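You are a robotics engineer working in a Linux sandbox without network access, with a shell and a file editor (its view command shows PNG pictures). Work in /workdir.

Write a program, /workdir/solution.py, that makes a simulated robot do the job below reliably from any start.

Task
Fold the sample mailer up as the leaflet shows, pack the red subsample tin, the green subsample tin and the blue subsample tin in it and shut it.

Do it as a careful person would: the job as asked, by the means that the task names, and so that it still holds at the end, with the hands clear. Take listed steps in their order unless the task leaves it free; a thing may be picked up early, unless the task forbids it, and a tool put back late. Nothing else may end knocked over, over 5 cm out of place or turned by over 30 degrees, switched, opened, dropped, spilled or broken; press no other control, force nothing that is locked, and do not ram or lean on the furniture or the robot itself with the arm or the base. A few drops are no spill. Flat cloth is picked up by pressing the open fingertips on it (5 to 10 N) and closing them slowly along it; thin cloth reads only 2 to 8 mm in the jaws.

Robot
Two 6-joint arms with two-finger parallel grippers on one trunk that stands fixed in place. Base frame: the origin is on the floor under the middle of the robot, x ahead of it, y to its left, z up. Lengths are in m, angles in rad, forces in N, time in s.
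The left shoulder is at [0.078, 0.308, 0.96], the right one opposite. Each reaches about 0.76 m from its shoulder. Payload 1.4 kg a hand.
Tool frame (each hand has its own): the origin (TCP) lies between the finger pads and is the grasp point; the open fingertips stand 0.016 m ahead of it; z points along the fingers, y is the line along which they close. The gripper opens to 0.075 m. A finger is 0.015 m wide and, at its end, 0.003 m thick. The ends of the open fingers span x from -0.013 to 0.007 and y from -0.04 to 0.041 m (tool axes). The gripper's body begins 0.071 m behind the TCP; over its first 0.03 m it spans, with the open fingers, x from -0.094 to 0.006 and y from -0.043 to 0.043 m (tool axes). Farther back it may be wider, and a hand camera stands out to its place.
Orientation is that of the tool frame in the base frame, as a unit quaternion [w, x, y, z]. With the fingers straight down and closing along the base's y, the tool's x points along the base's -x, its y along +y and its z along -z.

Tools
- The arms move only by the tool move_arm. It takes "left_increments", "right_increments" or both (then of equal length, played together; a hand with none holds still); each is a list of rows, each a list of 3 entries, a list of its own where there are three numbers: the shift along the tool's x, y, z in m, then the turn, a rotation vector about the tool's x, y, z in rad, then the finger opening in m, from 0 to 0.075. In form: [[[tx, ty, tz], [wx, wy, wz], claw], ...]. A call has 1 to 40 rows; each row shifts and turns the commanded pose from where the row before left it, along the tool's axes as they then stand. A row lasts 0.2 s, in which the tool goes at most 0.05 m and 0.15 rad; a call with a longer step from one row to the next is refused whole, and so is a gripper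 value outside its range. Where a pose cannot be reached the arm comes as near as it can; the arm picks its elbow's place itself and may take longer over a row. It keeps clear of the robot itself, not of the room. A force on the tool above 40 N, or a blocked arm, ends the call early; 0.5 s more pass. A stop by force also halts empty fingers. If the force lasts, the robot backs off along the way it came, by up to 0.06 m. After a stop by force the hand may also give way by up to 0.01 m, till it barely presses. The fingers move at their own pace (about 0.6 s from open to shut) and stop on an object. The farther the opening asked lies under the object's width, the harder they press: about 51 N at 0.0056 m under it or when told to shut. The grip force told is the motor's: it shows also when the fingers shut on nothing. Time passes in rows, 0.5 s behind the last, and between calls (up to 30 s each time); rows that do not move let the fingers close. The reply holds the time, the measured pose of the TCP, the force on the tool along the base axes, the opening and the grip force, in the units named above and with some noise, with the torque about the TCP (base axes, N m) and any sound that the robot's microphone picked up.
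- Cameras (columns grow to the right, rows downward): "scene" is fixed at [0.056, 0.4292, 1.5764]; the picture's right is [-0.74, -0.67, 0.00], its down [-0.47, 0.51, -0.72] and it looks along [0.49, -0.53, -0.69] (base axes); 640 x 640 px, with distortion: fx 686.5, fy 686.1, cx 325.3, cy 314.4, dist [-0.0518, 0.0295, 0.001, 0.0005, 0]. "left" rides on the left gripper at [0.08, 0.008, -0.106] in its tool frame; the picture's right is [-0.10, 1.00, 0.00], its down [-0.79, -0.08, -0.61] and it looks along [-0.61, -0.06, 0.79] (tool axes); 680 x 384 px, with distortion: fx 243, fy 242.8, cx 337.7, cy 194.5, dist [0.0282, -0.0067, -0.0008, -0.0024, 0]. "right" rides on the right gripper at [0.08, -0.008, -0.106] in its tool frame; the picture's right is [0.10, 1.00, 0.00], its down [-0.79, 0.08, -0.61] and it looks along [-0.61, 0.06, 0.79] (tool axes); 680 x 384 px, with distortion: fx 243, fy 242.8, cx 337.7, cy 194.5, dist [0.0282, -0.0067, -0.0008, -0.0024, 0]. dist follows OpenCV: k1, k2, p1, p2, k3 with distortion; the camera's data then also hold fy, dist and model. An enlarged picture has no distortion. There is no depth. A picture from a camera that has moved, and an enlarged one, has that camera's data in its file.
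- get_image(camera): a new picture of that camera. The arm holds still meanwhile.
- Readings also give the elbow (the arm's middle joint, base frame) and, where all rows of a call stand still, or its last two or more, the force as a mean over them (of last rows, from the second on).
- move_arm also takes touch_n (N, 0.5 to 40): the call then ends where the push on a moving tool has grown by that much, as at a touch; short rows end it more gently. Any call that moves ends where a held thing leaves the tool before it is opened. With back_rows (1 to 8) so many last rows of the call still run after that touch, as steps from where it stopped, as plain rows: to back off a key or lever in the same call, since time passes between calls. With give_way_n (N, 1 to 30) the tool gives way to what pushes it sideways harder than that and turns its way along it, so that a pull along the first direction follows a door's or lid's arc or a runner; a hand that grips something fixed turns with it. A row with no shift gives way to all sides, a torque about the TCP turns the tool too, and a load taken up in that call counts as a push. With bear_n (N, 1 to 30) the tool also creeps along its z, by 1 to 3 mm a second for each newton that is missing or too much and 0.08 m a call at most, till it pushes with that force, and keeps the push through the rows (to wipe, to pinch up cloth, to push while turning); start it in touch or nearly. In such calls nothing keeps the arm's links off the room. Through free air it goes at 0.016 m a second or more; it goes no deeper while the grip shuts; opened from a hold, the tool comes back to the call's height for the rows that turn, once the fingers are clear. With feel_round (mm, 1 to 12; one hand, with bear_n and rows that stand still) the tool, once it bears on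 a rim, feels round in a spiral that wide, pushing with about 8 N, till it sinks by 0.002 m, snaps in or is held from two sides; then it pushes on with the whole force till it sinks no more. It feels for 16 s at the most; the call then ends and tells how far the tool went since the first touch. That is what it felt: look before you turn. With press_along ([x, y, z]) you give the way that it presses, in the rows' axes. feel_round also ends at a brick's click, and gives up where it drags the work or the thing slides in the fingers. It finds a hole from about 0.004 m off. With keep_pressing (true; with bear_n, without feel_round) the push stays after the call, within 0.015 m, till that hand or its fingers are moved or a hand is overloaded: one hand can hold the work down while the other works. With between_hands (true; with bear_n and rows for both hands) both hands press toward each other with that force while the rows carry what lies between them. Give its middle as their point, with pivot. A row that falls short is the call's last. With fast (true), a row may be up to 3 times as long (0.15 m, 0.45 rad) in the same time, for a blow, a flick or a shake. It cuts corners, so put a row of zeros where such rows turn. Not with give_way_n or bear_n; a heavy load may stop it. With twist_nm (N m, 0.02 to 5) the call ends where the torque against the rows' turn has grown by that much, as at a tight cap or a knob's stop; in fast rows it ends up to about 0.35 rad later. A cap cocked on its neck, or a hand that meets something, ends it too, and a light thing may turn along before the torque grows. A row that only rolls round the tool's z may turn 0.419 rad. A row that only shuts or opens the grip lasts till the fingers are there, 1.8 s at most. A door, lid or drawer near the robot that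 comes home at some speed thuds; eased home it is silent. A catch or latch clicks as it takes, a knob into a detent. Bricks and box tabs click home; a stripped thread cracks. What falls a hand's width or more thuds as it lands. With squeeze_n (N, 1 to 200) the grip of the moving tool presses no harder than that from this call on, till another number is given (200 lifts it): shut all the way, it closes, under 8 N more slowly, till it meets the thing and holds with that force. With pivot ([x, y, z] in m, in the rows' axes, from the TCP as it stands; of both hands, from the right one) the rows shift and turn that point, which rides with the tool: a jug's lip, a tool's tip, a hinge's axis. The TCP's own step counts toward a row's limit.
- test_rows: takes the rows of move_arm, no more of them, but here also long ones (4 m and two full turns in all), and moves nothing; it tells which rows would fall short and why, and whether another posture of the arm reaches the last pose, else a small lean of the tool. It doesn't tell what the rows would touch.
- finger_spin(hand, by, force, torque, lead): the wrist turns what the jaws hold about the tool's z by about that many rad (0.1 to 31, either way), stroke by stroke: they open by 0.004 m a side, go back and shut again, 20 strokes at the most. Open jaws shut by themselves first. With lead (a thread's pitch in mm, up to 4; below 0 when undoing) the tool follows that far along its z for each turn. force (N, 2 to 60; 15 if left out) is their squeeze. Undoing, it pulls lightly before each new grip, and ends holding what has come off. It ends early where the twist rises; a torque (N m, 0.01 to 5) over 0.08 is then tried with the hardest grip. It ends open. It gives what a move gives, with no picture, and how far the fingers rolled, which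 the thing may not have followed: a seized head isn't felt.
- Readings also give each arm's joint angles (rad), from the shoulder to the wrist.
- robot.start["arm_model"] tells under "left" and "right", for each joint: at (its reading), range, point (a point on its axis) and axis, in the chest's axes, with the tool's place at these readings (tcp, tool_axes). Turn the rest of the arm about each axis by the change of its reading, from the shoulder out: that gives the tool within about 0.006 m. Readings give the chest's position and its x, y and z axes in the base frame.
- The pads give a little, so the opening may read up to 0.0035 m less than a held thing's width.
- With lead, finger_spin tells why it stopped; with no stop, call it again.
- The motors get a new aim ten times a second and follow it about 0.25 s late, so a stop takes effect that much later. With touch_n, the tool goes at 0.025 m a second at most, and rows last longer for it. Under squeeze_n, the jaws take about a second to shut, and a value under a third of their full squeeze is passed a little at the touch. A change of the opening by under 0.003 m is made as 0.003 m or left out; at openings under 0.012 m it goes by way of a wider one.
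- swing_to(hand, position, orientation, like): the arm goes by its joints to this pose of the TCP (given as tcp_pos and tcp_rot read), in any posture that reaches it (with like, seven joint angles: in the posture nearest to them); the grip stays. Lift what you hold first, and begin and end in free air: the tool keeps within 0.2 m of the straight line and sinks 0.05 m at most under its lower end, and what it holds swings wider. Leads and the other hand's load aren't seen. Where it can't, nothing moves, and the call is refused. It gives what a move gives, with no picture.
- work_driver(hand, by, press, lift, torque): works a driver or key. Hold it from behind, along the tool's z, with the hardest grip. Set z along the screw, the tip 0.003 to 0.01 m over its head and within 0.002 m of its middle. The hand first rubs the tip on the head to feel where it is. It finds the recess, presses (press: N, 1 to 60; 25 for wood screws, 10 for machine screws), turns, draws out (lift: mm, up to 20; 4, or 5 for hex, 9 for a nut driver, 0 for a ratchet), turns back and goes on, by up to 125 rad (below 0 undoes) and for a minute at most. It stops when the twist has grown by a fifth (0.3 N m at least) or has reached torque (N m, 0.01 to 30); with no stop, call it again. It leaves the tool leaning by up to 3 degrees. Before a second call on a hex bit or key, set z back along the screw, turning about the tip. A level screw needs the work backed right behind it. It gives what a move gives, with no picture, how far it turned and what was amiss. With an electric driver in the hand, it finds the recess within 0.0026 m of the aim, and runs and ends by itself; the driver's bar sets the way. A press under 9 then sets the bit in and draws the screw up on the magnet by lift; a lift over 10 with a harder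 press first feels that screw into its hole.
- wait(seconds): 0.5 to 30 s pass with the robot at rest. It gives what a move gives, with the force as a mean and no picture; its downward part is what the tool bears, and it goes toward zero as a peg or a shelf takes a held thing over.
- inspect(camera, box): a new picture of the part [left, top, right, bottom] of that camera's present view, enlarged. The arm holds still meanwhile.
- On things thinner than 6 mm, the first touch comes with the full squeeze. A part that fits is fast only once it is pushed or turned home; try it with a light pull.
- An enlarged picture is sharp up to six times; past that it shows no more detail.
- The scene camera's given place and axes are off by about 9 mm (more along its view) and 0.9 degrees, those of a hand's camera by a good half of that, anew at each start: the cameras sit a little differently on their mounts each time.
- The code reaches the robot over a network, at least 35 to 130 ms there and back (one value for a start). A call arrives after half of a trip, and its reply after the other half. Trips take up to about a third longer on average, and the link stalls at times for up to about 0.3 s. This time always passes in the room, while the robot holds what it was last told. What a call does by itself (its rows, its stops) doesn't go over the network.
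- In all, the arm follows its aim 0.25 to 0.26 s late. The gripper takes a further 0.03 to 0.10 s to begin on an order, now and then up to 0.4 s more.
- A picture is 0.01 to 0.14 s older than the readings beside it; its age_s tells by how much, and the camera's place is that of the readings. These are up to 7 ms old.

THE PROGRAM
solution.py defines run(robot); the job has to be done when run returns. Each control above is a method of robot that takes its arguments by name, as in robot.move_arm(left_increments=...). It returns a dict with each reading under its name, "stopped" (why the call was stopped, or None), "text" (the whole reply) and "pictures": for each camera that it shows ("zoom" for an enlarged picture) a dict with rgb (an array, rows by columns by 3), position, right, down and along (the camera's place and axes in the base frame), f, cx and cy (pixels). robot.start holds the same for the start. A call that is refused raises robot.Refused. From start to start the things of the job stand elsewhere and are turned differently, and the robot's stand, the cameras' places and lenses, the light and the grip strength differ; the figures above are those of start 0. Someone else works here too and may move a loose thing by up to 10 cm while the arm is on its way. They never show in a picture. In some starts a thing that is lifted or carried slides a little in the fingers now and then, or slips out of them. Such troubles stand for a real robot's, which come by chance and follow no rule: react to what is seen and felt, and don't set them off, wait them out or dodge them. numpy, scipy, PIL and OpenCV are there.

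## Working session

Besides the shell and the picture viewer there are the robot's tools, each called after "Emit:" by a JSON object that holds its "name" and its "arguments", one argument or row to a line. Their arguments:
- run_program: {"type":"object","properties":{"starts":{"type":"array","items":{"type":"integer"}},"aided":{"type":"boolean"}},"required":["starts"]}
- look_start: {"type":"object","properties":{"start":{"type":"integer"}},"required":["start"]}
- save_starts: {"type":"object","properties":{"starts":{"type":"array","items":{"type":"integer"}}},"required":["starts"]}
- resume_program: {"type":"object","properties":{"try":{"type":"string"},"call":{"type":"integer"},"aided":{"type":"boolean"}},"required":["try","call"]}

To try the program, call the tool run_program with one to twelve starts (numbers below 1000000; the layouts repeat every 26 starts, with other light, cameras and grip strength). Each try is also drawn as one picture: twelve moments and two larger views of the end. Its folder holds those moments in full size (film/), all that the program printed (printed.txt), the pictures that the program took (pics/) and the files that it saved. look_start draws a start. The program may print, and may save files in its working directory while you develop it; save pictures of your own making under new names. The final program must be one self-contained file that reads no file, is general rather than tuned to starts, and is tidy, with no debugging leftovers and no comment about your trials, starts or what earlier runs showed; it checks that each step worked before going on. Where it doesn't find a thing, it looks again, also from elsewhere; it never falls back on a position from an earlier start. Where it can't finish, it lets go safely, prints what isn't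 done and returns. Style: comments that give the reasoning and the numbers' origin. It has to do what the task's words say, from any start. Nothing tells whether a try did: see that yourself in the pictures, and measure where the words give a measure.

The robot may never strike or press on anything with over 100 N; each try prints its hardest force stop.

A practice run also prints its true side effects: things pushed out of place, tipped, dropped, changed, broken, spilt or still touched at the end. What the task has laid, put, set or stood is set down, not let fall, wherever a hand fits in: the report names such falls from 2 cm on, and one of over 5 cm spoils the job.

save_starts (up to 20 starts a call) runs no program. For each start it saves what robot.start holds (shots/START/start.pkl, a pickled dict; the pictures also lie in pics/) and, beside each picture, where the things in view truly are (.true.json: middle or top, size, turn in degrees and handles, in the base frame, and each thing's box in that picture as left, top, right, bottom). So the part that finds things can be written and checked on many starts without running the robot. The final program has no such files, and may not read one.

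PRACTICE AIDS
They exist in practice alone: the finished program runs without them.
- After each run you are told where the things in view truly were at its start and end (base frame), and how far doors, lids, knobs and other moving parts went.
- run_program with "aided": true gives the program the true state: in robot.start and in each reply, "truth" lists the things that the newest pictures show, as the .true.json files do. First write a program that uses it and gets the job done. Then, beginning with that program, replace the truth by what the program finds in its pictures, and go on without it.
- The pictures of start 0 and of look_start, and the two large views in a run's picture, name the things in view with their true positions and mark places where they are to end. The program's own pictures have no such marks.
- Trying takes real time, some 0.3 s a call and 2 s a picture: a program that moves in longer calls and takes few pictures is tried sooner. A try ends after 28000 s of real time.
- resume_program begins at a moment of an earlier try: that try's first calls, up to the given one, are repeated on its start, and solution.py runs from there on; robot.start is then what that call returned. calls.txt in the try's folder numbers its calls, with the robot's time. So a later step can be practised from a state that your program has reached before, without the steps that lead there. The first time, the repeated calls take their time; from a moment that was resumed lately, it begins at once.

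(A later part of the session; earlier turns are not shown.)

```bash
cd /workdir && cat src/e_hands.py
```

```text
# ---------------------------------------------------------------- folding
#
# Card springs back. Measured on this mailer, a crease that was bent to 38, 75, 108, 136 and 160
# degrees comes to rest at 13, 32, 54, 69 and 84, and some 9 degrees further if it was held there for
# five seconds. So every fold is overbent. A long crease takes up to 0.25 N m while the whole mailer
# slides under 0.2 N, so one hand always holds it down. The hands' leans and spins in the tables
# below lie midway in the corridors where they clear the card, the table and each other.

def jaw_line(axes, way):
    """The direction from the middle of the jaws to the finger that lies more to this way."""
    return axes[:, 1] * np.sign(axes[:, 1] @ way)


def fork(mailer, axes, depth, push, u, opening):
    """The aim that has the near one of two open fingers depth mm under the front wall's edge."""
    tip = mailer.on("front", u, -109.3, -1.4) + depth / 1000 * axes[:, 2]
    lowest = TABLE - 0.001 + 0.006 * abs(axes[2, 0]) + 0.0025 * abs(axes[2, 1])     # grazing the table
    tip -= axes[:, 2] * max(0, lowest - tip[2]) / -axes[2, 2]
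    return Aim(tip + jaw_line(axes, mailer.axes[:, 1]) * opening / 2, axes, opening, push)


def astride(mailer, side, point, lean_u, lean_v, opening, finger, push=(0, 0, 0)):
    """The aim that has the outer (1) or inner (-1) finger at a point of a side flap."""
    axes = mailer.hand(0, side * lean_u, lean_v)
    return Aim(point - finger * jaw_line(axes, side * mailer.axes[:, 0]) * opening / 2, axes, opening, push)


# The middles of the flat blank's outer panels (mm).
PRESS_SPOTS = [(0, -80), (0, 232)] + mirrored([(113, -78), (182, 0), (113, 78), (104, 165)])


class Folder:
    """The two hands' moves on the mailer. Each starts and ends where the hands can see it."""

    def __init__(self, robot):
        self.robot, self.rig = robot, Rig(robot)
        self.arms = self.rig.arms
        self.home = Mailer([0.40, -0.03, TABLE], -90)   # where the mailer is to stand
        self.mailer = None                              # how it was last seen
        self.edge = None                                # x of the table's front edge
        self.holder = None                              # the hand that holds it down
        self.latched = set()
        self.grey = {}                                  # how each hand's camera renders the table

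    # -- looking and holding

    def station(self, hand):
        """Where a hand waits: out of the way, with the whole mailer beside the fingers in its picture."""
        side, square = self.arms[hand].side, Mailer(self.home.centre, -90)
        return Aim(square.at(side * 255, -70, 185), square.hand(-side * 10, side * 10, -5), 0.02)

    def stand_back(self, *hands):
        goals = {hand: self.station(hand) for hand in hands
                 if np.linalg.norm(self.arms[hand].aim.tip - self.station(hand).tip) > 0.002}
        if goals:
            self.rig.travel(goals, hold=1)

    def see(self, hand, points=None):
        """Take a hand camera's picture. Given points, it is enlarged to frame them."""
        arm, start = self.arms[hand], self.robot.start
        if points is None:
            picture = self.robot.get_image(camera=hand)["pictures"][hand]
        else:       # the first picture tells how the camera sits on the hand, and so where the points will show
            box = Sight(arm, start["pictures"][hand], arm.pose_in(start)).view.box_round(points)
            picture = self.robot.inspect(camera=hand, box=box)["pictures"]["zoom"]
        return Sight(arm, picture, arm.read_pose, [hull for each in self.arms.values() for hull in hand_hulls(each, each is arm)])

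    def evidence(self, sight):
        return Evidence(sight.view, sight.free, self.grey[sight.arm.hand])

    def look(self, expected=(), stay=()):
        """Measure the mailer anew. The angles just worked on are sought widely about the expected ones."""
        self.stand_back(*(hand for hand in HANDS if hand != self.holder and hand not in stay))
        fit = self.measure(self.mailer.folded(dict(expected)), dict(expected))
        self.mailer = fit.mailer(fit.x)
        return self.mailer

    def measure(self, guess, expected):
        """Fit the mailer to both cameras' pictures. A right fit has over 75 percent of its edges on
        edges in the pictures, a wrong one mostly under 62; then the mailer is sought up to 0.15 m around."""
        fixed = [f"{hand} {part}" for hand in self.latched for part in ("outer", "top", "inner", "front ear", "back ear")]
        around = [(0, 0, 0), (0, 0, 25), (0, 0, -25)] + [(80 * cos(way), 80 * sin(way), 0) for way in range(0, 360, 60)]
        for starts in (around[:1], around):
            starts, fits = [Mailer(guess.at(u, v, 0), guess.yaw + yaw, guess.angles) for u, v, yaw in starts], []
            evidence = [self.evidence(self.see(hand, np.array([start.corners() for start in starts]))) for hand in HANDS]
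            for start in starts:
                fits.append(Fit(evidence, start, expected if len(starts) == 1 else PANELS, fixed).run())
                if fits[-1].agreement() > 0.72:
                    return fits[-1]
        best = max(fits, key=lambda fit: fit.top)
        if best.agreement() < 0.6:
            raise Trouble("the mailer is not seen")
        return best

    def press_down(self, u, v, lean_u, lean_v, opening, force):
        """Pin the flat card to the table with the left fingertips."""
        mailer, axes = self.mailer, self.mailer.hand(-90, lean_u, lean_v)
        touch = Aim(mailer.at(u, v, 2.8 + 6 * abs(axes[2, 0]) + 2.5 * abs(axes[2, 1])), axes, opening)
        if not self.holder:
            self.rig.travel({"left": touch.shifted(0.06 * UP)})
        elif np.linalg.norm(self.arms["left"].aim.tip - touch.tip) > 0.008:
            self.lift_holder(touch.shifted(0.035 * UP), step=0.01)
        else:
            return
        self.rig.move({"left": touch.shifted(0.007 * UP)}, step=0.008)
        self.rig.settle("left")
        self.rig.move({"left": [touch, touch.but(push=-force * UP)]}, step=0.005)
        self.holder = "left"

    def lift_holder(self, *path, step=0.02):
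        hand, self.holder = self.holder, None
        eased = self.arms[hand].aim.but(push=(0, 0, 0))
        self.rig.move({hand: [eased, eased.shifted(0.007 * UP), *path]}, step=step)

    def hold_wall(self, hand, upright=88):
        """Pinch the front wall, stand it up, draw the mailer home and press the wall on the table."""
        if self.holder == hand:
            return self.mailer
        self.let_go()
        side, mailer = self.arms[hand].side, self.mailer

        def pinch(angle, opening=0.0, force=0, height=39, place=mailer):
            axes = rot(place.axes[:, 0], 90 - angle) @ place.hand(side * 90, side * 38)
            return Aim(place.folded({"front": angle}).on("front", side * 56, -51.5 - height), axes, opening, -force * UP)

        # Leaning by over 28 degrees, the hand would come close to the robot's shelf.
        angle = max(mailer.angles["front"], 62)
        astride_it = pinch(angle, 0.044).but(tip=pinch(mailer.angles["front"], height=48).tip)
        self.rig.travel({hand: astride_it.drawn_back(0.05)})
        self.rig.move({hand: astride_it.drawn_back(0.02)}, step=0.015)
        self.rig.settle(hand)
        self.rig.move({hand: astride_it.drawn_back(-0.012)}, step=0.008)
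        self.rig.settle(hand)
        self.rig.move({hand: [pinch(angle, 0.02), pinch(angle)]}, hold=4, squeeze_n=200)
        self.holder = hand
        if np.linalg.norm(mailer.centre - self.home.centre) > 0.008 or abs(mailer.yaw - self.home.yaw) > 3:
            self.rig.move({hand: pinch(angle, place=self.home)}, step=0.01, swing=0.04)
            self.mailer = mailer.placed(self.home)
        self.rig.move({hand: [pinch(to, force=force, place=self.mailer) for to, force in
                              ((angle, 4), ((angle + upright) / 2, 8), (upright, 10), (upright, 18))]}, swing=0.06)
        return self.look({"front": upright})

    def let_go(self):
        """Take the holding hand, if any, off the front wall."""
        if not self.holder:
            return
        hand, self.holder = self.holder, None
        eased = self.arms[hand].aim.but(push=(0, 0, 0))
        opened = eased.but(opening=0.028)
        self.rig.move({hand: eased})
        self.rig.move({hand: opened}, hold=1)
        self.rig.move({hand: [opened.shifted(0.05 * UP),
                              opened.shifted(self.mailer.axes @ [0.12 * self.arms[hand].side, -0.03, 0.07])]})
        if self.latched:
            self.look()
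        else:       # the wall springs outward and pushes the mailer back off the outer finger
            self.mailer = Mailer(self.mailer.at(0, 18, 0), self.mailer.yaw, self.mailer.angles)
            self.look({"front": 60})

    def back_off(self):
        """After a mishap, take all load off, open the fingers and draw both hands out the way they point."""
        self.holder = None
        # Leaning apart comes first: the robot refuses any other move of two hands that are very close.
        loose = {hand: Aim(arm.tip, rot("x", 5 * arm.side) @ arm.axes, min(max(arm.width + 0.012, 0.025), 0.075))
                 for hand, arm in self.arms.items() if np.linalg.norm(arm.tip - self.station(hand).tip) > 0.02}
        for distance in (0, 0.025, 0.06):
            for hand, aim in loose.items():
                with suppress(Trouble, self.robot.Refused):
                    self.rig.move({hand: aim.drawn_back(distance)}, hold=1, squeeze_n=200)

    # -- the flat blank

    def slide(self, goal):
        """Press both hands on the blank and take it as far toward a pose as one stroke can.

        Fingertips grip card little better than the table does. The blank follows them by some
        85 percent, and turns only if they are far apart and each on a small panel.
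        """
        mailer = self.mailer

        def way(hand, spot, share):
            arm, aims = self.arms[hand], []
            for part in np.linspace(0, share, 6):
                tip = mailer.toward(goal, part).at(*spot, 3.5)
                lean = np.interp(np.linalg.norm((tip - arm.foot)[:2]), (0.42, 0.62), (0, 34))
                aims.append(Aim(tip, rot("x", arm.side * 10) @ arm.leaning_back(tip, lean), 0))
            return aims

        def can_go(hand, aims):
            lifted = [aim.shifted(0.04 * UP) for aim in (aims[0], aims[-1])]
            return (min(aim.tip[0] for aim in aims) > max(self.edge + 0.03, 0.29)
                    and self.arms[hand].reaches([lifted[0], *aims[::5], lifted[1]], 0.1))

        def gap(pair):
            return min(left.tip[1] - right.tip[1] for left, right in zip(*pair))

        for share in (1, 0.7, 0.5, 0.35, 0.2):
            ways = [[aims for aims in (way(hand, spot, share) for spot in PRESS_SPOTS) if can_go(hand, aims)]
                    for hand in HANDS]
            pair = max(itertools.product(*ways), key=gap, default=None)
            if pair and gap(pair) > 0.19:
                break
        else:
            raise Trouble("the blank lies out of reach")
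        ways = dict(zip(HANDS, pair))
        self.rig.travel({hand: aims[0].shifted(0.04 * UP) for hand, aims in ways.items()})
        self.rig.move({hand: [aims[0].shifted(0.008 * UP), aims[0], aims[0].but(push=-8 * UP)]
                       for hand, aims in ways.items()}, step=0.008)
        self.rig.move({hand: [aim.but(push=-8 * UP + 3 * unit(drag + 1e-9)) for aim, drag in
                              zip(aims, np.gradient([aim.tip for aim in aims], axis=0))]
                       for hand, aims in ways.items()}, step=0.012)
        self.rig.move({hand: [aims[-1], aims[-1].shifted(0.04 * UP)] for hand, aims in ways.items()})
        self.mailer = mailer.toward(goal, 0.85 * share)
        self.look()

    def pry(self, hand, heel, way, spin, span, top, late_force):
        """Stand a flat flap's edge off the table, so that a finger fits under it.

        One finger pins the card beside the crease, the other bears on the flap's cut
        edge, and the hand tips back over the first.
        """
        mailer = self.mailer
        way, upright = mailer.axes @ [*way, 0.0], mailer.hand(spin)
        toe, wide = np.sign(upright[:, 1] @ way), span + 8

        def aim(lean, force=0, z=2.8, span=span, opening=wide):
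            axes = rot(np.cross(way, UP), lean) @ upright
            tip = mailer.at(*heel, z + 2.5 * max(0, sin(lean))) + toe * span / 2000 * axes[:, 1]
            return Aim(tip, axes, opening / 1000, -force * UP)

        level = -2.3    # the outer finger stands on the table, a card's thickness lower
        self.rig.travel({hand: aim(level, z=50, span=wide)})
        self.rig.move({hand: aim(level, z=12, span=wide)})
        self.rig.settle(hand)
        self.rig.move({hand: [aim(level, span=wide), aim(level, 14, span=wide)]}, step=0.005)
        self.rig.move({hand: aim(level, 14, opening=0)}, hold=5, squeeze_n=12)
        self.rig.move({hand: [aim(20, 16, span=span - 4, opening=0),
                              aim(top, late_force, span=span - 4, opening=0)]}, swing=0.05)
        self.rig.move({hand: aim(top, late_force, span=span - 4)}, hold=3, squeeze_n=200)
        self.rig.move({hand: [aim(top, z=3, span=wide), aim(top / 2, z=30, span=wide), aim(0, z=60, span=wide)]})

    def pry_side(self, hand):
        side = self.arms[hand].side
        self.pry(hand, (side * 157, -24), (side, 0), 0, 58, 38, 11)
        self.look({f"{hand} inner": 12})

    def pry_front(self):
        self.pry("right", (35, -42), (0, -1), 90, 67, 22, 18)
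        self.look({"front": 7})

    def low_front(self):
        """The front wall's angle for a finger that is to get under it. Small ones are seen up to 6 degrees too large."""
        return max(self.mailer.angles["front"] - 6, 5)

    def slip_under(self, under):
        """Slide the right hand's near finger along the table to an aim under the front wall.

        Pushed tip first, a finger that bears on the table jams there, so then it goes a little higher.
        """
        arm, back = self.arms["right"], self.mailer.axes[:, 1]
        before = under.shifted(-0.013 * back)
        self.rig.travel({"right": before.shifted(0.06 * UP)})
        self.rig.move({"right": before.shifted(0.006 * UP)})
        self.rig.settle("right")
        for up in (0, 0.0015, 0.003):
            self.rig.move({"right": before.shifted(up * UP)}, step=0.004)
            if arm.force[2] < 5:    # in free air it reads up to 4 N
                self.rig.move({"right": under.shifted(up * UP)}, step=0.004)
                if (under.tip - arm.tip) @ back < 0.007:
                    return

    def crack_back(self):
        """Pin the back wall and lift the base by its front wall, which leaves the back wall at 30 degrees."""
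        mailer = self.mailer
        self.press_down(-45, 85, -22, 0, 0.03, 20)
        across, back = mailer.axes[:, 0], mailer.axes[:, 1]
< truncated lines 279-501 >
...d up
            near = stand(mailer.angles[outer], 10)
            self.rig.travel({hand: near.drawn_back(0.05)})
            self.rig.move({hand: near}, step=0.015)
            self.rig.crank(hand, stand, mailer.angles[outer], 92, lead=16, most=3)
            self.rig.move({hand: [astride(mailer, side, mailer.at(side * 95, -15, z), lean, -29, opening, 1, stand(90).push - force * UP)
                                  for z, lean, opening, force in ((38, 26, 0.056, 0), (34, 8, 0.038, 3))]}, step=0.008)
        if self.look({outer: 89, top: 82, inner: 59}, stay=HANDS).angles[outer] > 75 and self.rig.clicks == clicks:
            self.latch(hand)
        upright = astride(self.mailer, side, self.mailer.at(side * 103.6, -15, 47), 0, -24, 0.0275, 1)
        # Rolled inward, this wrist is close to the other hand, so it leans back out as the fingers open.
        self.rig.move({hand: self.arms[hand].aim.toward(upright, 0.25).but(opening=0.026, push=(0, 0, 0))}, hold=2, squeeze_n=200)
        self.rig.move({hand: [upright, upright.shifted(0.035 * UP), upright.shifted(mailer.axes @ [side * 0.08, -0.02, 0.06])]}, step=0.02)
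        # A loose wall springs back to 50 degrees. One that was upright before has clicked already.
        shut = {outer: 89.5, top: 88, inner: 91.5, f"{hand} front ear": 90, f"{hand} back ear": 90}
        if self.rig.clicks == clicks and mailer.angles[outer] < 85:
            self.look({outer: 70, top: 45, inner: 45})
        elif self.look(shut).angles[outer] > 80:
            self.latched.add(hand)
            self.mailer = self.mailer.folded(shut)

    def latch(self, hand):
        """Clamp the doubled side wall (85.1 to 94.6 mm from the middle, 61 high) and roll it inward till it clicks."""
        mailer, side, clicks = self.mailer, self.arms[hand].side, self.rig.clicks

        def deep(z, opening):
            return astride(mailer, side, mailer.at(side * 94.6, -15, z), 0, -24, opening, 1)

        def rolled(lean, bite):
            depth = (bite + 9.5 * sin(lean)) / cos(lean)
            width = 9.5 * cos(lean) + depth * sin(lean)
            return astride(mailer, side, mailer.at(side * 85.1, -15, 61 - depth), -lean, -24, width / 1000, -1, -8 * UP).but(opening=0)

        # The fingers have to bite 12 mm deep, and the wedge of the wall lifts them by up to 6 as they close.
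        for bite in (18, 22, 16):
            self.rig.move({hand: [deep(36, 0.028), deep(35, 0.016), deep(35, 0.0095).but(opening=0)]},
                          step=0.002, swing=0.05, hold=3, squeeze_n=200)
            if self.mailer.flat("base", self.arms[hand].tip)[2] > 50:       # a finger stands on the wall's top
                return
            self.rig.move({hand: deep(35, 0.0095).but(opening=0.013)}, hold=1)
            self.rig.move({hand: deep(61 - bite, 0.0095).but(opening=0.013)}, step=0.005)
            self.rig.settle(hand)
            self.rig.move({hand: deep(61 - bite, 0.0095).but(opening=0)}, hold=6, squeeze_n=30)
            for lean in (14, 19, 24):
                self.rig.move({hand: rolled(lean, bite)}, swing=0.04)
                if self.rig.clicks > clicks:
                    return

    def press_rim(self, hand):
        """Press a side wall's narrow top flat: rolling leaves its inner edge up to 15 degrees high."""
        self.let_go()
        mailer, side = self.mailer, self.arms[hand].side

        def press(gap, force=0):
            return Aim(mailer.at(side * 87, -8, 61 + gap), mailer.hand(side * 90, -side * 5, -10), 0, -force * UP)

        beside = press(45).shifted(0.07 * side * mailer.axes[:, 0])
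        self.rig.travel({hand: beside})
        self.rig.move({hand: [press(25), press(6)]}, step=0.015)
        self.rig.settle(hand)
        self.rig.move({hand: [press(0), press(0, 14)]}, step=0.005)
        self.rig.wait(6)
        self.rig.move({hand: [press(0), press(25), beside]})
        self.look()

    # -- the lid

    def bend_lid_back(self, hand):
        """Bend the lid backward, out of the wrists' way."""
        mailer, side = self.hold_wall(OTHER[hand]), self.arms[hand].side

        def push(angle, force=3, gap=0):
            bent = mailer.folded({"lid": -angle})
            axes = mailer.hand(side * 90, side * 32, np.interp(angle, (0, 55), (-38, -20)))
            return Aim(bent.on("lid", side * 52, 184.4, 3.9 + gap), axes, 0, -force * bent.normal("lid"))

        first = -mailer.angles["lid"]
        before = push(min(first, 0), 0, 40).shifted(0.04 * side * mailer.axes[:, 0])
        self.rig.travel({hand: before})
        self.rig.move({hand: push(first, 0, 8)})
        self.rig.crank(hand, push, first, 56, lead=18, most=2)
        self.rig.move({hand: [push(35, 0), push(10, 0), before]})
        self.look({"lid": -18})

    def crack_wing(self, hand):
        """Pinch a wing and turn it about its crease; it comes to rest at 50 degrees."""
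        mailer, side, name = self.hold_wall(OTHER[hand], 90), self.arms[hand].side, f"{hand} wing"

        def pinch(angle, lid, opening=0.0, depth=12):
            bent = mailer.folded({name: angle, "lid": lid})
            z, x = (bent.frame(name)[0] @ way for way in ([-side * cos(20), -sin(20), 0], [side * sin(20), -cos(20), 0]))
            return Aim(bent.on(name, side * (81.7 + depth), 167.4), np.c_[x, np.cross(z, x), z], opening)

        first, lid = max(mailer.angles[name], 6), max(mailer.angles["lid"], -14)
        # The hand cannot lean as far back as the lid does, but its tips go along the wing as it stands.
        way_in = [pinch(first, lid, 0.056).but(tip=mailer.on(name, side * (81.7 + depth), 167.4)) for depth in (72, 12)]
        self.rig.travel({hand: way_in[0].shifted(0.02 * UP)})
        self.rig.move({hand: way_in})
        self.rig.move({hand: pinch(first, lid, 0.012)}, step=0.006)
        self.rig.jaws(hand, 0, 4, squeeze_n=200)
        self.rig.move({hand: [pinch(angle, np.interp(angle, (first, 50), (lid, -4)))
                              for angle in np.linspace(first, 98, 7)[1:]]}, swing=0.08)
        self.rig.wait(4)
        self.rig.move({hand: [pinch(80, -4), pinch(62, -4)]})
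        self.rig.jaws(hand, 0.04, 2)
        self.rig.move({hand: pinch(62, -4, 0.04).drawn_back(0.06)})
        self.rig.travel({hand: pinch(15, -10, 0.056, 75)})
        self.look({name: 52, "lid": mailer.angles["lid"]})

    def fold_wing(self, hand):
        """Push a wing on round, then clamp it against the lid, so that it rests just inside square."""
        mailer, side, name = self.hold_wall(OTHER[hand], 90), self.arms[hand].side, f"{hand} wing"
        first, lid = mailer.angles[name], mailer.angles["lid"]
        axes = rot(mailer.axes[:, 0], -8) @ rot(UP, -side * 12) @ mailer.hand(side * 90, side * 68)
        back = jaw_line(axes, mailer.axes[:, 1])

        def push(angle, effort=1, gap=0):
            bent = mailer.folded({name: angle, "lid": lid + effort * np.interp(angle, (first, first + 15, max(90, first + 20), 120), (0, 4, 0, -4))})
            point = bent.on(name, side * np.interp(angle, (60, 120), (113.7, 117.7)), 165.4,
                            -1.4 - gap - np.interp(angle, (0, 90), (5, 0)))
            force = effort * np.interp(angle, (first, first + 25), (0.5, 2))
            return Aim(point + 0.028 * back, axes, 0.056, force * bent.normal(name))

        def clamp(depth, opening):
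            corner = mailer.on("lid", side * 83, 167.4, -2)
            return Aim(corner + (axes[:, 2] * depth - back * opening / 2) / 1000, axes, opening / 1000)

        near = push(first, 0, 8)
        self.rig.travel({hand: near.drawn_back(0.045).shifted(0.02 * UP)})
        self.rig.move({hand: [near.drawn_back(0.045), near]})
        for start, end in ((first, 95), (95, 128)):
            self.rig.crank(hand, push, start, end, lead=22, most=2.5)
        self.rig.move({hand: [clamp(36, 44), clamp(45, 36), clamp(48, 29)]}, step=0.005, hold=1)
        self.rig.wait(6)
        self.rig.move({hand: [clamp(45, 44), clamp(25, 58), clamp(-10, 62), clamp(-50, 62)]}, step=0.012)
        self.look({name: 96, "lid": lid})

    def crack_tuck(self, hand):
        """Pinch the tuck flap and turn it about its crease; it comes to rest at 50 degrees."""
        mailer, side = self.hold_wall(OTHER[hand], 90), self.arms[hand].side
        first, lid = mailer.angles["tuck"], mailer.angles["lid"]

        def pinch(angle, lid, opening=0.0, askew=0):
            axes = rot(mailer.axes[:, 0], angle + lid + askew) @ mailer.hand(side * 90, side * 50)
            return Aim(mailer.folded({"tuck": angle, "lid": lid}).on("tuck", side * 45, 231.2), axes, opening)

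        askew = max(0, 6 - first - lid)     # the hand cannot lean as far back as the lid does
        round_it = pinch(first, lid, 0.056, askew)
        self.rig.travel({hand: round_it.drawn_back(0.065).shifted(0.03 * side * mailer.axes[:, 0])})
        self.rig.move({hand: [round_it.drawn_back(0.065), round_it]})
        self.rig.move({hand: pinch(first + askew, lid, 0.012)})
        self.rig.jaws(hand, 0, 4, squeeze_n=200)
        self.rig.move({hand: [pinch(angle, min(lid, 76 - angle)) for angle in np.linspace(first + askew, 96, 7)[1:]]}, swing=0.08)
        self.rig.wait(4)
        self.rig.move({hand: [pinch(76, lid), pinch(54, lid)]})
        self.rig.jaws(hand, 0.04, 2)
        self.rig.move({hand: pinch(54, lid, 0.04).drawn_back(0.07)})
        self.look({"tuck": 50, "lid": lid})

    def crease_lid(self):
        """Swing the lid nearly shut with a fingertip on the tuck flap; it comes to rest at 36 degrees."""
        self.let_go()
        mailer = self.mailer
        first, tuck = mailer.angles["lid"], mailer.angles["tuck"]

        def push(lid, effort=1, gap=0.0):
            # This close to its crease, the flap bends by only 12 degrees.
            bent = mailer.folded({"lid": lid, "tuck": tuck + effort * np.interp(lid - first, (0, 60), (0, 12))})
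            axes = mailer.hand(15, 15, -22)
            force = effort * np.interp(lid - first, (0, 30, 80), (0.2, 1.2, 1.9))
            return touching(bent, "tuck", 10, 228, axes, force, (0, force * np.interp(lid, (0, 80), (-0.3, 0.4)))
                            ).shifted(-gap * bent.normal("tuck"))

        near = push(first, 0, 0.01)
        self.rig.travel({"right": near.shifted(0.04 * UP + 0.13 * mailer.axes[:, 0])})
        self.rig.move({"right": [near.shifted(0.035 * UP), near]})
        self.rig.settle("right")
        self.rig.crank("right", push, first, 63, lead=12, most=1.5)
        self.rig.wait(6)
        self.rig.move({"right": [push(52, 0.5), push(40, 0), push(28, 0), push(28, 0).shifted(0.03 * UP)]}, step=0.012)
        self.look({"lid": 36, "tuck": tuck})

    def tuck_in(self):
        """Bend the tuck flap with one finger till its edge is behind the front wall; the other finger
        then takes the lid down. Fingertips slide freely on the card, so nothing here rests on friction."""
        mailer = self.mailer
        back, rest, first = mailer.axes[:, 1], mailer.angles["lid"], mailer.angles["tuck"]

        def fence(u, gap, force=0.0, z=30):
            # The light box would slide, turn or tip, so the flat side of the left fingers lies across its back.
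            axes = rot(UP, np.interp(u, (60, 120), (0, 15))) @ mailer.hand(0, -61)
            return Aim(mailer.at(-u, 58.9 + gap, z), axes, 0, -force * back)

        def on_flap(lid, tuck, reach, opening, on_tuck=0.0, on_lid=0.0, gap=0):
            bent, axes = mailer.folded({"lid": lid, "tuck": tuck}), mailer.hand(90, 20, 20 - max(lid, 45))
            return Aim(bent.on("tuck", -32, 209.2 + reach, -1.4 - gap) + jaw_line(axes, back) * opening / 2, axes, opening,
                       on_tuck * bent.normal("tuck") + on_lid * bent.normal("lid"))

        def on_lid(lid, lean, opening, force):
            bent, axes = mailer.folded({"lid": lid}), mailer.hand(90, 20, -lean)
            return Aim(bent.on("lid", -32, 187, -1.4) - jaw_line(axes, back) * opening / 2, axes, opening, force * bent.normal("lid"))

        way_in = [fence(150, 12, z=70), fence(110, 12, z=50), fence(60, 10, z=38), fence(6, 10)]
        above = on_flap(rest, first, 34, 0.04, gap=30)
        self.rig.travel({"left": way_in[0], "right": above.drawn_back(0.02)})
        self.rig.move({"left": way_in[1:], "right": [above, above, on_flap(rest, first, 34, 0.04, gap=12)]})
        for hand in HANDS:
            self.rig.settle(hand)
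        self.rig.move({"left": [fence(6, 0), fence(6, 0, 0.6)]}, step=0.003)
        # The lid gives by up to 14 degrees; at 48 the flap's edge still passes 25 mm over the front wall.
        # From 105 degrees on the flap fits behind that wall, and its crease takes 0.125 N m.
        high = max(rest + 2, 48)
        path = [on_flap(lid, tuck, *rest_of_row) for lid, tuck, *rest_of_row in (
            (rest, first, 34, 0.04), ((rest + high) / 2, 68, 33, 0.04, 1.4), (high, 80, 31, 0.04, 2.6), (high, 92, 30, 0.04, 3.4),
            (high, 104, 30, 0.036, 3.8), (high, 112, 30, 0.032, 4, 0.8), (high, 117, 31, 0.032, 4, 1.3)) if tuck >= first]
        path += [on_flap(lid, 117, 31, 0.032, 4, 0.65 + 0.05 * (lid - rest)) for lid in (54, 60, 65, 70) if lid > high + 2]
        lag, (left, right) = np.zeros(3), self.arms.values()
        for aim in path:
            # Where the left fingers have got to tells how far the box has slid.
            slid = back * np.clip((left.tip - left.aim.tip) @ back, -0.012, 0.012)
            self.rig.move({"right": aim.shifted(slid + lag), "left": fence(6, 0, max(0.6, aim.push @ back - 0.5))}, step=0.005)
            lag = np.clip(lag + 0.7 * (aim.tip + slid - right.tip), -0.01, 0.01)
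        # Let go of any sooner, the lid would pull the flap out again.
        down = [on_lid(*row).shifted(slid) for row in
                ((72, 38, 0.036, 2), (76, 24, 0.044, 2.5), (82, 12, 0.052, 3.5), (91, 10, 0.052, 6))]
        self.rig.move({"right": down, "left": [fence(6, 0, 1), fence(6, 2), fence(6, 8), fence(6, 10)]}, step=0.005, hold=3)
        self.rig.move({"left": way_in[-2::-1], "right": [down[-1].but(push=(0, 0, 0)).shifted(up * UP) for up in (0, 0.02, 0.06)]})
        self.look({"lid": 84, "tuck": 94})

    def press_lid(self):
        """Press the lid home and hold it there, so that its crease springs back less."""
        mailer = self.mailer

        def press(lid, force=0.0, gap=0.0):
            bent = mailer.folded({"lid": lid})
            return touching(bent, "lid", 4, 189, mailer.hand(90, 20, -10)).but(push=-force * UP).shifted(gap * UP)

        first = mailer.angles["lid"]
        self.rig.travel({"right": press(first, gap=0.05)})
        self.rig.move({"right": press(first, gap=0.006)})
        self.rig.settle("right")
        self.rig.move({"right": [press(first, 1), press(max(first, 80), 3), press(90, 5), press(92, 8)]}, step=0.005)
        self.rig.wait(12)
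        self.rig.move({"right": [press(90), press(90, gap=0.01), press(90, gap=0.06)]}, step=0.01)
        self.look({"lid": 90, "tuck": 90})
```

```bash
cd /workdir && sed -n 270,505p src/e_hands.py
```

```text
                self.rig.move({"right": under.shifted(up * UP)}, step=0.004)
                if (under.tip - arm.tip) @ back < 0.007:
                    return

    def crack_back(self):
        """Pin the back wall and lift the base by its front wall, which leaves the back wall at 30 degrees."""
        mailer = self.mailer
        self.press_down(-45, 85, -22, 0, 0.03, 20)
        across, back = mailer.axes[:, 0], mailer.axes[:, 1]
        axes, hinge = mailer.hand(90, 8, -25), mailer.at(0, 51.5, 1.4)

        def lift(angle, front, effort=1):
            tilted, tilt = mailer.folded({"front": front}), rot(across, -angle)
            tilted.frames["base"] = tilt @ mailer.axes, hinge + tilt @ (mailer.at(0, 0, 1.4) - hinge)
            edge = tilted.on("front", 65, -109.3)
            inward = unit(mailer.at(65, 51.5, 0) - edge)
            push = np.interp(angle, (25, 60), (2.5, 0.8)) * inward + np.interp(angle, (10, 30), (2.2, 1.2)) * np.cross(across, inward)
            return fork(tilted, axes, 19, effort * push, 65, 0.04)

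        front = self.low_front()
        under = lift(0, front, 0)
        self.slip_under(under)
        path = [under.but(push=2 * back), lift(0, max(front + 5, 15)), lift(3, max(front + 6, 22))]
        self.rig.follow("right", path + [lift(angle, 22) for angle in (10, 20, 30, 40, 50, 60, 73)], most=2.5, within=0.005, step=0.008)
        self.rig.wait(2)
        out = lift(30, front, 0)
        self.rig.move({"right": [lift(72, 20, 0), lift(50, 15, 0), out, out.shifted(-0.025 * back),
                                 out.shifted(0.05 * UP - 0.025 * back)]}, step=0.02)
        self.stand_back("right")
        # Bent like this, the blank would lie as well on its lid: the left hand puts the base down.
        self.press_down(-40, 25, -27, 0, 0.036, 22)
        self.look({"back": 26, "front": 10})

    # -- front and back wall

    def raise_front(self):
        """Hook a finger under the front wall and swing it to 104 degrees; it comes to rest at 50."""
        mailer = self.mailer
        self.press_down(-40, 25, -27, 0, 0.036, 22)
        back, first, opening = mailer.axes[:, 1], self.low_front(), 0.026

        def swing(angle, effort=1):
            bent = mailer.folded({"front": angle})
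            room = bent.on("front", 40, -109.3)[0] - 0.235      # between the hand's camera and the robot's shelf
            axes = mailer.hand(90, np.interp(angle, (40, 90), (12, 28)), -np.interp(room, (0.04, 0.085), (20, 40)))
            push = effort * bent.frame("front")[0] @ [0, np.interp(angle, (20, 50), (1.5, 0)),
                                                      np.interp(angle, (first, first + 10, first + 40), (1.5, 3.5, 3.2))]
            at_edge = fork(bent, axes, np.interp(angle, (10, 50), (8, 10)), push, 40, opening)
            on_face = Aim(bent.on("front", 40, -99.5, -1.4) + jaw_line(axes, back) * opening / 2, axes, opening, push)
            return at_edge.toward(on_face, np.interp(angle, (40, 55), (0, 1)))

        self.slip_under(swing(first, 0).shifted(0.0015 * UP))       # by now the gap is 8 mm or more
        self.rig.move({"right": self.arms["right"].aim.but(push=1.5 * back)})
        if self.rig.crank("right", swing, first, 50) > 40:
            self.rig.crank("right", swing, 50, 104, lead=16)
            self.rig.move({"right": [swing(angle, 0) for angle in (90, 70, 55)]}, step=0.015)
        out = swing(40, 0)
        self.rig.move({"right": [out, out.shifted(-0.015 * back), out.shifted(0.04 * UP - 0.015 * back)]}, step=0.015)
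        self.look({"front": 50})

    def raise_back(self):
        """Swing the back wall over by the lid's right wing and press it flat, so that it rests upright."""
        self.press_down(-30, -2, -18, -11, 0.0, 20)
        mailer = self.look()
        across, back = mailer.axes[:, 0], mailer.axes[:, 1]
        angles = (30, 42, 54, 66, 78, 89, 110, 150)

        def by_wing(angle, opening=0.0, moment=0.17, down=None):
            # The wing is pinched 126 mm from the crease. Past upright the hand also keeps the mailer down.
            sweep = np.interp(angle, angles, (-5, 3, 10, 20, 32, 35, 35, 35))
            wing = np.interp(angle, angles, (28, 26, 22, 15, 5, -3, -6, -22))
            bent = mailer.folded({"back": angle, "right wing": wing})
            push = (bent.normal("back") * moment / 0.126 if down is None else
                    -down * UP - back * (moment / 0.126 + down * cos(angle)) / sin(angle))
            axes = rot(across, angle - 90) @ rot(UP, -wing) @ mailer.hand(90, 90 - sweep)
            return Aim(bent.on("right wing", 94, 177.5), axes, opening, push)

        first = mailer.angles["back"]
        pinch = by_wing(first, 0.046, 0)
        round_it = pinch.shifted(-np.interp(first, (30, 70), (0.013, 0)) * mailer.normal("back"))
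        self.rig.travel({"right": round_it.shifted(0.05 * across + 0.06 * UP)})
        self.rig.move({"right": round_it.shifted(0.05 * across)})
        self.rig.settle("right")
        self.rig.move({"right": round_it}, step=0.01)
        self.rig.move({"right": pinch.but(opening=0.02)})
        self.rig.move({"right": pinch.but(opening=0)}, squeeze_n=10, hold=4)
        self.rig.follow("right", [by_wing(angle) for angle in angles[1:6] if angle > first + 4], step=0.012, most=2)
        self.rig.move({"right": by_wing(89)}, squeeze_n=200, hold=3, leaning=True)
        self.rig.move({"right": by_wing(89, down=10)}, leaning=True)
        self.lift_holder(*(Aim(mailer.at(*place), mailer.hand(-90, *lean), 0) for place, lean in (
            ((-40, -12, 70), (-18, -11)), ((-200, -40, 90), (-18, -5)), ((-215, 40, 110), (-15, 8)))), step=0.03)
        self.rig.move({"right": [by_wing(angle, 0, moment, down) for angle, down, moment in (
            (98, 10, 0.18), (108, 8, 0.19), (120, 6, 0.19), (140, 4.5, 0.24))]}, step=0.008, leaning=True)
        seen = self.look({"back": 135, "right wing": -15}, stay=HANDS)
        if seen.angles["back"] < 115:
            raise Trouble("the back wall did not come over")

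        def on_wall(angle, force=0, gap=0):
            # Pressed straight down, the fingertips would slide down the wall's slope to the crease.
            tip = seen.folded({"back": angle}).on("back", -45, 96.5, -1.4 - gap) + 0.003 * UP
            return Aim(tip, seen.hand(-90, -25, 3), 0, -force * UP - min(0.4 * force, 3.4) * back)

        near = on_wall(134, gap=8)
        way_in = [near.shifted(0.04 * UP + 0.01 * back - 0.1 * across), near.shifted(0.02 * UP + 0.01 * back), near]
        self.rig.move({"left": way_in})
        self.rig.move({"left": [on_wall(136), on_wall(140, 7)]}, step=0.005)
        for angle, force in ((150, 13), (157, 18), (163, 22)):
            self.rig.move({"left": on_wall(angle, force), "right": by_wing(150, 0, 0.08, 1.5)}, step=0.004)
        self.rig.wait(8)
        self.rig.move({"left": [on_wall(152, 6), on_wall(140, 4)],
                       "right": [by_wing(146, 0, 0.1, 2), by_wing(138, 0, 0.15, 3)]}, step=0.006)
        self.rig.move({"left": [on_wall(136), *way_in[::-1], Aim(seen.at(-240, 20, 110), seen.hand(-90, -20), 0)]}, step=0.02)
        self.rig.move({"right": [by_wing(angle, 0, moment, down) for angle, down, moment in (
            (134, 3, 0.16), (120, 5, 0.12), (105, 7, 0.06), (94, 7, 0), (94, 0, 0))]}, step=0.012)
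        opened = by_wing(94, 0.04, 0)
        self.rig.move({"right": opened}, hold=2)
        out = opened.drawn_back(0.04)
        self.rig.move({"right": [out, out.shifted(0.06 * across - 0.03 * back)]})
        self.look({"back": 91, "right wing": 0, "left back ear": -20, "right back ear": -20})

    def poke_back(self, hand):
        """Nudge the back wall, which rests anywhere in a band of ten degrees, to just short of upright.

        Further out, its ear would stand in the inner wall's way; further in, the lid's wing would.
        """
        side = self.arms[hand].side

        def behind(angle, force=0.0, gap=0):
            bent = mailer.folded({"back": angle})
            axes = rot(mailer.axes[:, 0], max(angle, 84) - 90) @ mailer.hand(side * 90, side * 58)
            return Aim(bent.on("lid", side * 72, 163.5, 18.6 - gap), axes, 0.04, force * bent.normal("back"))

        for goal in (85, 88, 91):
            mailer = self.hold_wall(OTHER[hand])
            near = behind(mailer.angles["back"], gap=15)
            self.rig.travel({hand: near.drawn_back(0.085)})
            self.rig.move({hand: near})
            self.rig.move({hand: behind(goal, 0.6)}, step=0.006)
            self.rig.move({hand: behind(80, gap=6)}, step=0.008)
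            self.rig.move({hand: behind(80, gap=6).drawn_back(0.085)})
            if self.look({"back": 85}).angles["back"] >= 81:
                return

    # -- ears and sides

    def fold_ear(self, hand, wall):
        """Push an ear round with shut fingers and hold it there."""
        mailer, side = self.hold_wall(OTHER[hand]), self.arms[hand].side
        name, outward = f"{hand} {wall} ear", side * mailer.axes[:, 0]
        first, top = mailer.angles[name], 138
        # Rows: the ear's angle, the hand's spin, its lean outward and its lean to the back.
        if wall == "front":
            table = (90, 75, 45, -10), (120, 90, 42, 0)
        elif first < 38:    # a back ear that points back has to be fetched from behind first
            table, top = ((-12, -30, 42, -14), (10, -30, 44, -28), (50, -30, 44, -30), (70, -30, 46, -36), (92, -30, 50, -34)), 94
        else:
            table = (45, 80, 45, -32), (70, 80, 43, -28), (110, 80, 42, -26), (138, 80, 38, -30)

        def push(angle, force=1.6, gap=0.0):
            bent, (angles, *columns) = mailer.folded({name: angle}), zip(*table)
            spin, lean_u, lean_v = (np.interp(angle, angles, column) for column in columns)
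            aim = touching(bent, name, side * 122, 73.5 if wall == "back" else -73.5,
                           mailer.hand(side * spin, side * lean_u, lean_v), force)
            return aim.shifted(-gap * bent.normal(name))

        near = push(first, 0, 0.009)
        self.rig.travel({hand: near.shifted(0.07 * outward + 0.02 * UP)})
        self.rig.move({hand: [near.shifted(0.04 * outward + 0.01 * UP), near]})
        self.rig.crank(hand, push, first, top, lead=20, most=2.5)
        self.rig.wait(6)
        out = push(top - 62, 0)
        self.rig.move({hand: [push(top - 25, 0), push(top - 45, 0), out, out.shifted(0.04 * outward),
                              out.shifted(0.08 * outward + 0.05 * UP)]}, step=0.02)
        self.look({name: 0.57 * top})

    def raise_side(self, hand):
        """Hook a finger under a side flap and stand it up; it comes to rest at 47 degrees."""
        mailer, side = self.hold_wall(OTHER[hand]), self.arms[hand].side
        outer, top, inner = (f"{hand} {part}" for part in ("outer", "top", "inner"))
        first, outward = max(mailer.angles[outer], 0), side * mailer.axes[:, 0]
        tipped = mailer.rolled(hand) - mailer.angles[outer]

        def swing(angle, effort=1):
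            bent = mailer.folded({outer: angle, top: np.interp(angle - first, (0, 25), (0, 8 * effort)),
                                  inner: np.interp(angle - first, (0, 4, 25), (tipped, tipped + 10, 18 + 7 * effort))})
            push = effort * bent.frame(inner)[0] @ [-side * np.interp(angle, (8, 25), (0.8, -0.3)), 0, 1.2]
            edge = bent.on(inner, side * 213.7, -18, -1.4)
            under = edge + min(0.012, (edge[2] - TABLE - 0.003) / cos(48)) * mailer.hand(0, side * 48)[:, 2]
            on_face = astride(mailer, side, bent.on(inner, side * 197, -18, -1.4), 48,
                              np.interp(angle, (30, 80), (0, -35)), 0.044, 1, push)
            return astride(mailer, side, under, 48, 0, 0.044, 1, push).toward(on_face, np.interp(angle, (10, 28), (0, 1)))

        under = swing(first, 0)
        before = under.shifted(0.022 * outward)
        self.rig.travel({hand: before.shifted(0.04 * UP)})
        self.rig.move({hand: before.shifted(0.005 * UP)})
        self.rig.settle(hand)
        self.rig.move({hand: [before, under]}, step=0.006)
        self.rig.crank(hand, swing, first, max(28, first + 4), lead=7, most=2)
        self.rig.crank(hand, swing, max(28, first + 4), 92, lead=14, most=2)
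        self.rig.wait(3)
        self.rig.move({hand: [swing(75, 0.5), swing(58, 0), swing(42, 0), swing(42, 0).drawn_back(0.035)]}, step=0.015)
        self.look({outer: 47, top: 3, inner: 16})

    def roll_side(self, hand):
        """Roll the inner wall over the ears into the box, then lever its tab into the slot."""
        mailer, side = self.hold_wall(OTHER[hand]), self.arms[hand].side
        outer, top, inner = (f"{hand} {part}" for part in ("outer", "top", "inner"))

        def roll(total, gap=0):
            # Pushed close to its crease, the inner wall takes the other two panels along before it bends.
            def at(*values):
                return np.interp(total, (66, 124, 156, 180, 204, 230), values)
            wall, rim = at(47, 92, 92, 91, 90, 89), at(3, 9, 36, 56, 76, 82)
            bent = mailer.folded({outer: wall, top: rim, inner: total - wall - rim})
            push = bent.frame(inner)[0] @ [side * at(0, 0.3, 1.6, 2, 2, 1.4), 0, at(0, 1.5, 3.8, 3.8, 3.6, 2.2)]
            point = bent.on(inner, side * at(170, 170, 170, 171, 173, 186), -18, -1.4 - gap) + 0.002 * UP
            return astride(mailer, side, point, at(48, 44, 28, 18, 16, 8), at(-10, -35, -31, -29, -29, -27),
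                           at(0.04, 0.04, 0.04, 0.04, 0.04, 0.038), -1, push)

        def stand(wall, gap=0):
            bent = mailer.folded({outer: wall})
            return astride(mailer, side, bent.on(outer, side * 144, -18, -1.4 - gap), 48, np.interp(wall, (47, 92), (-10, -35)),
                           0.074, 1, 2 * (gap == 0) * bent.normal(outer))

        clicks = self.rig.clicks
        if mailer.rolled(hand) < 110:
            self.rig.travel({hand: roll(66, 16).drawn_back(0.05)})
            self.rig.move({hand: [roll(66, 16), roll(66, 6)]}, step=0.015)
            for first, last in ((66, 124), (124, 160), (160, 204), (204, 230)):
                self.rig.crank(hand, roll, first, last, lead=24, most=3)
        else:       # a flap that has sprung back stays curled, and goes over the ears by itself as its wall is stood up
            near = stand(mailer.angles[outer], 10)
            self.rig.travel({hand: near.drawn_back(0.05)})
            self.rig.move({hand: near}, step=0.015)
            self.rig.crank(hand, stand, mailer.angles[outer], 92, lead=16, most=3)
```

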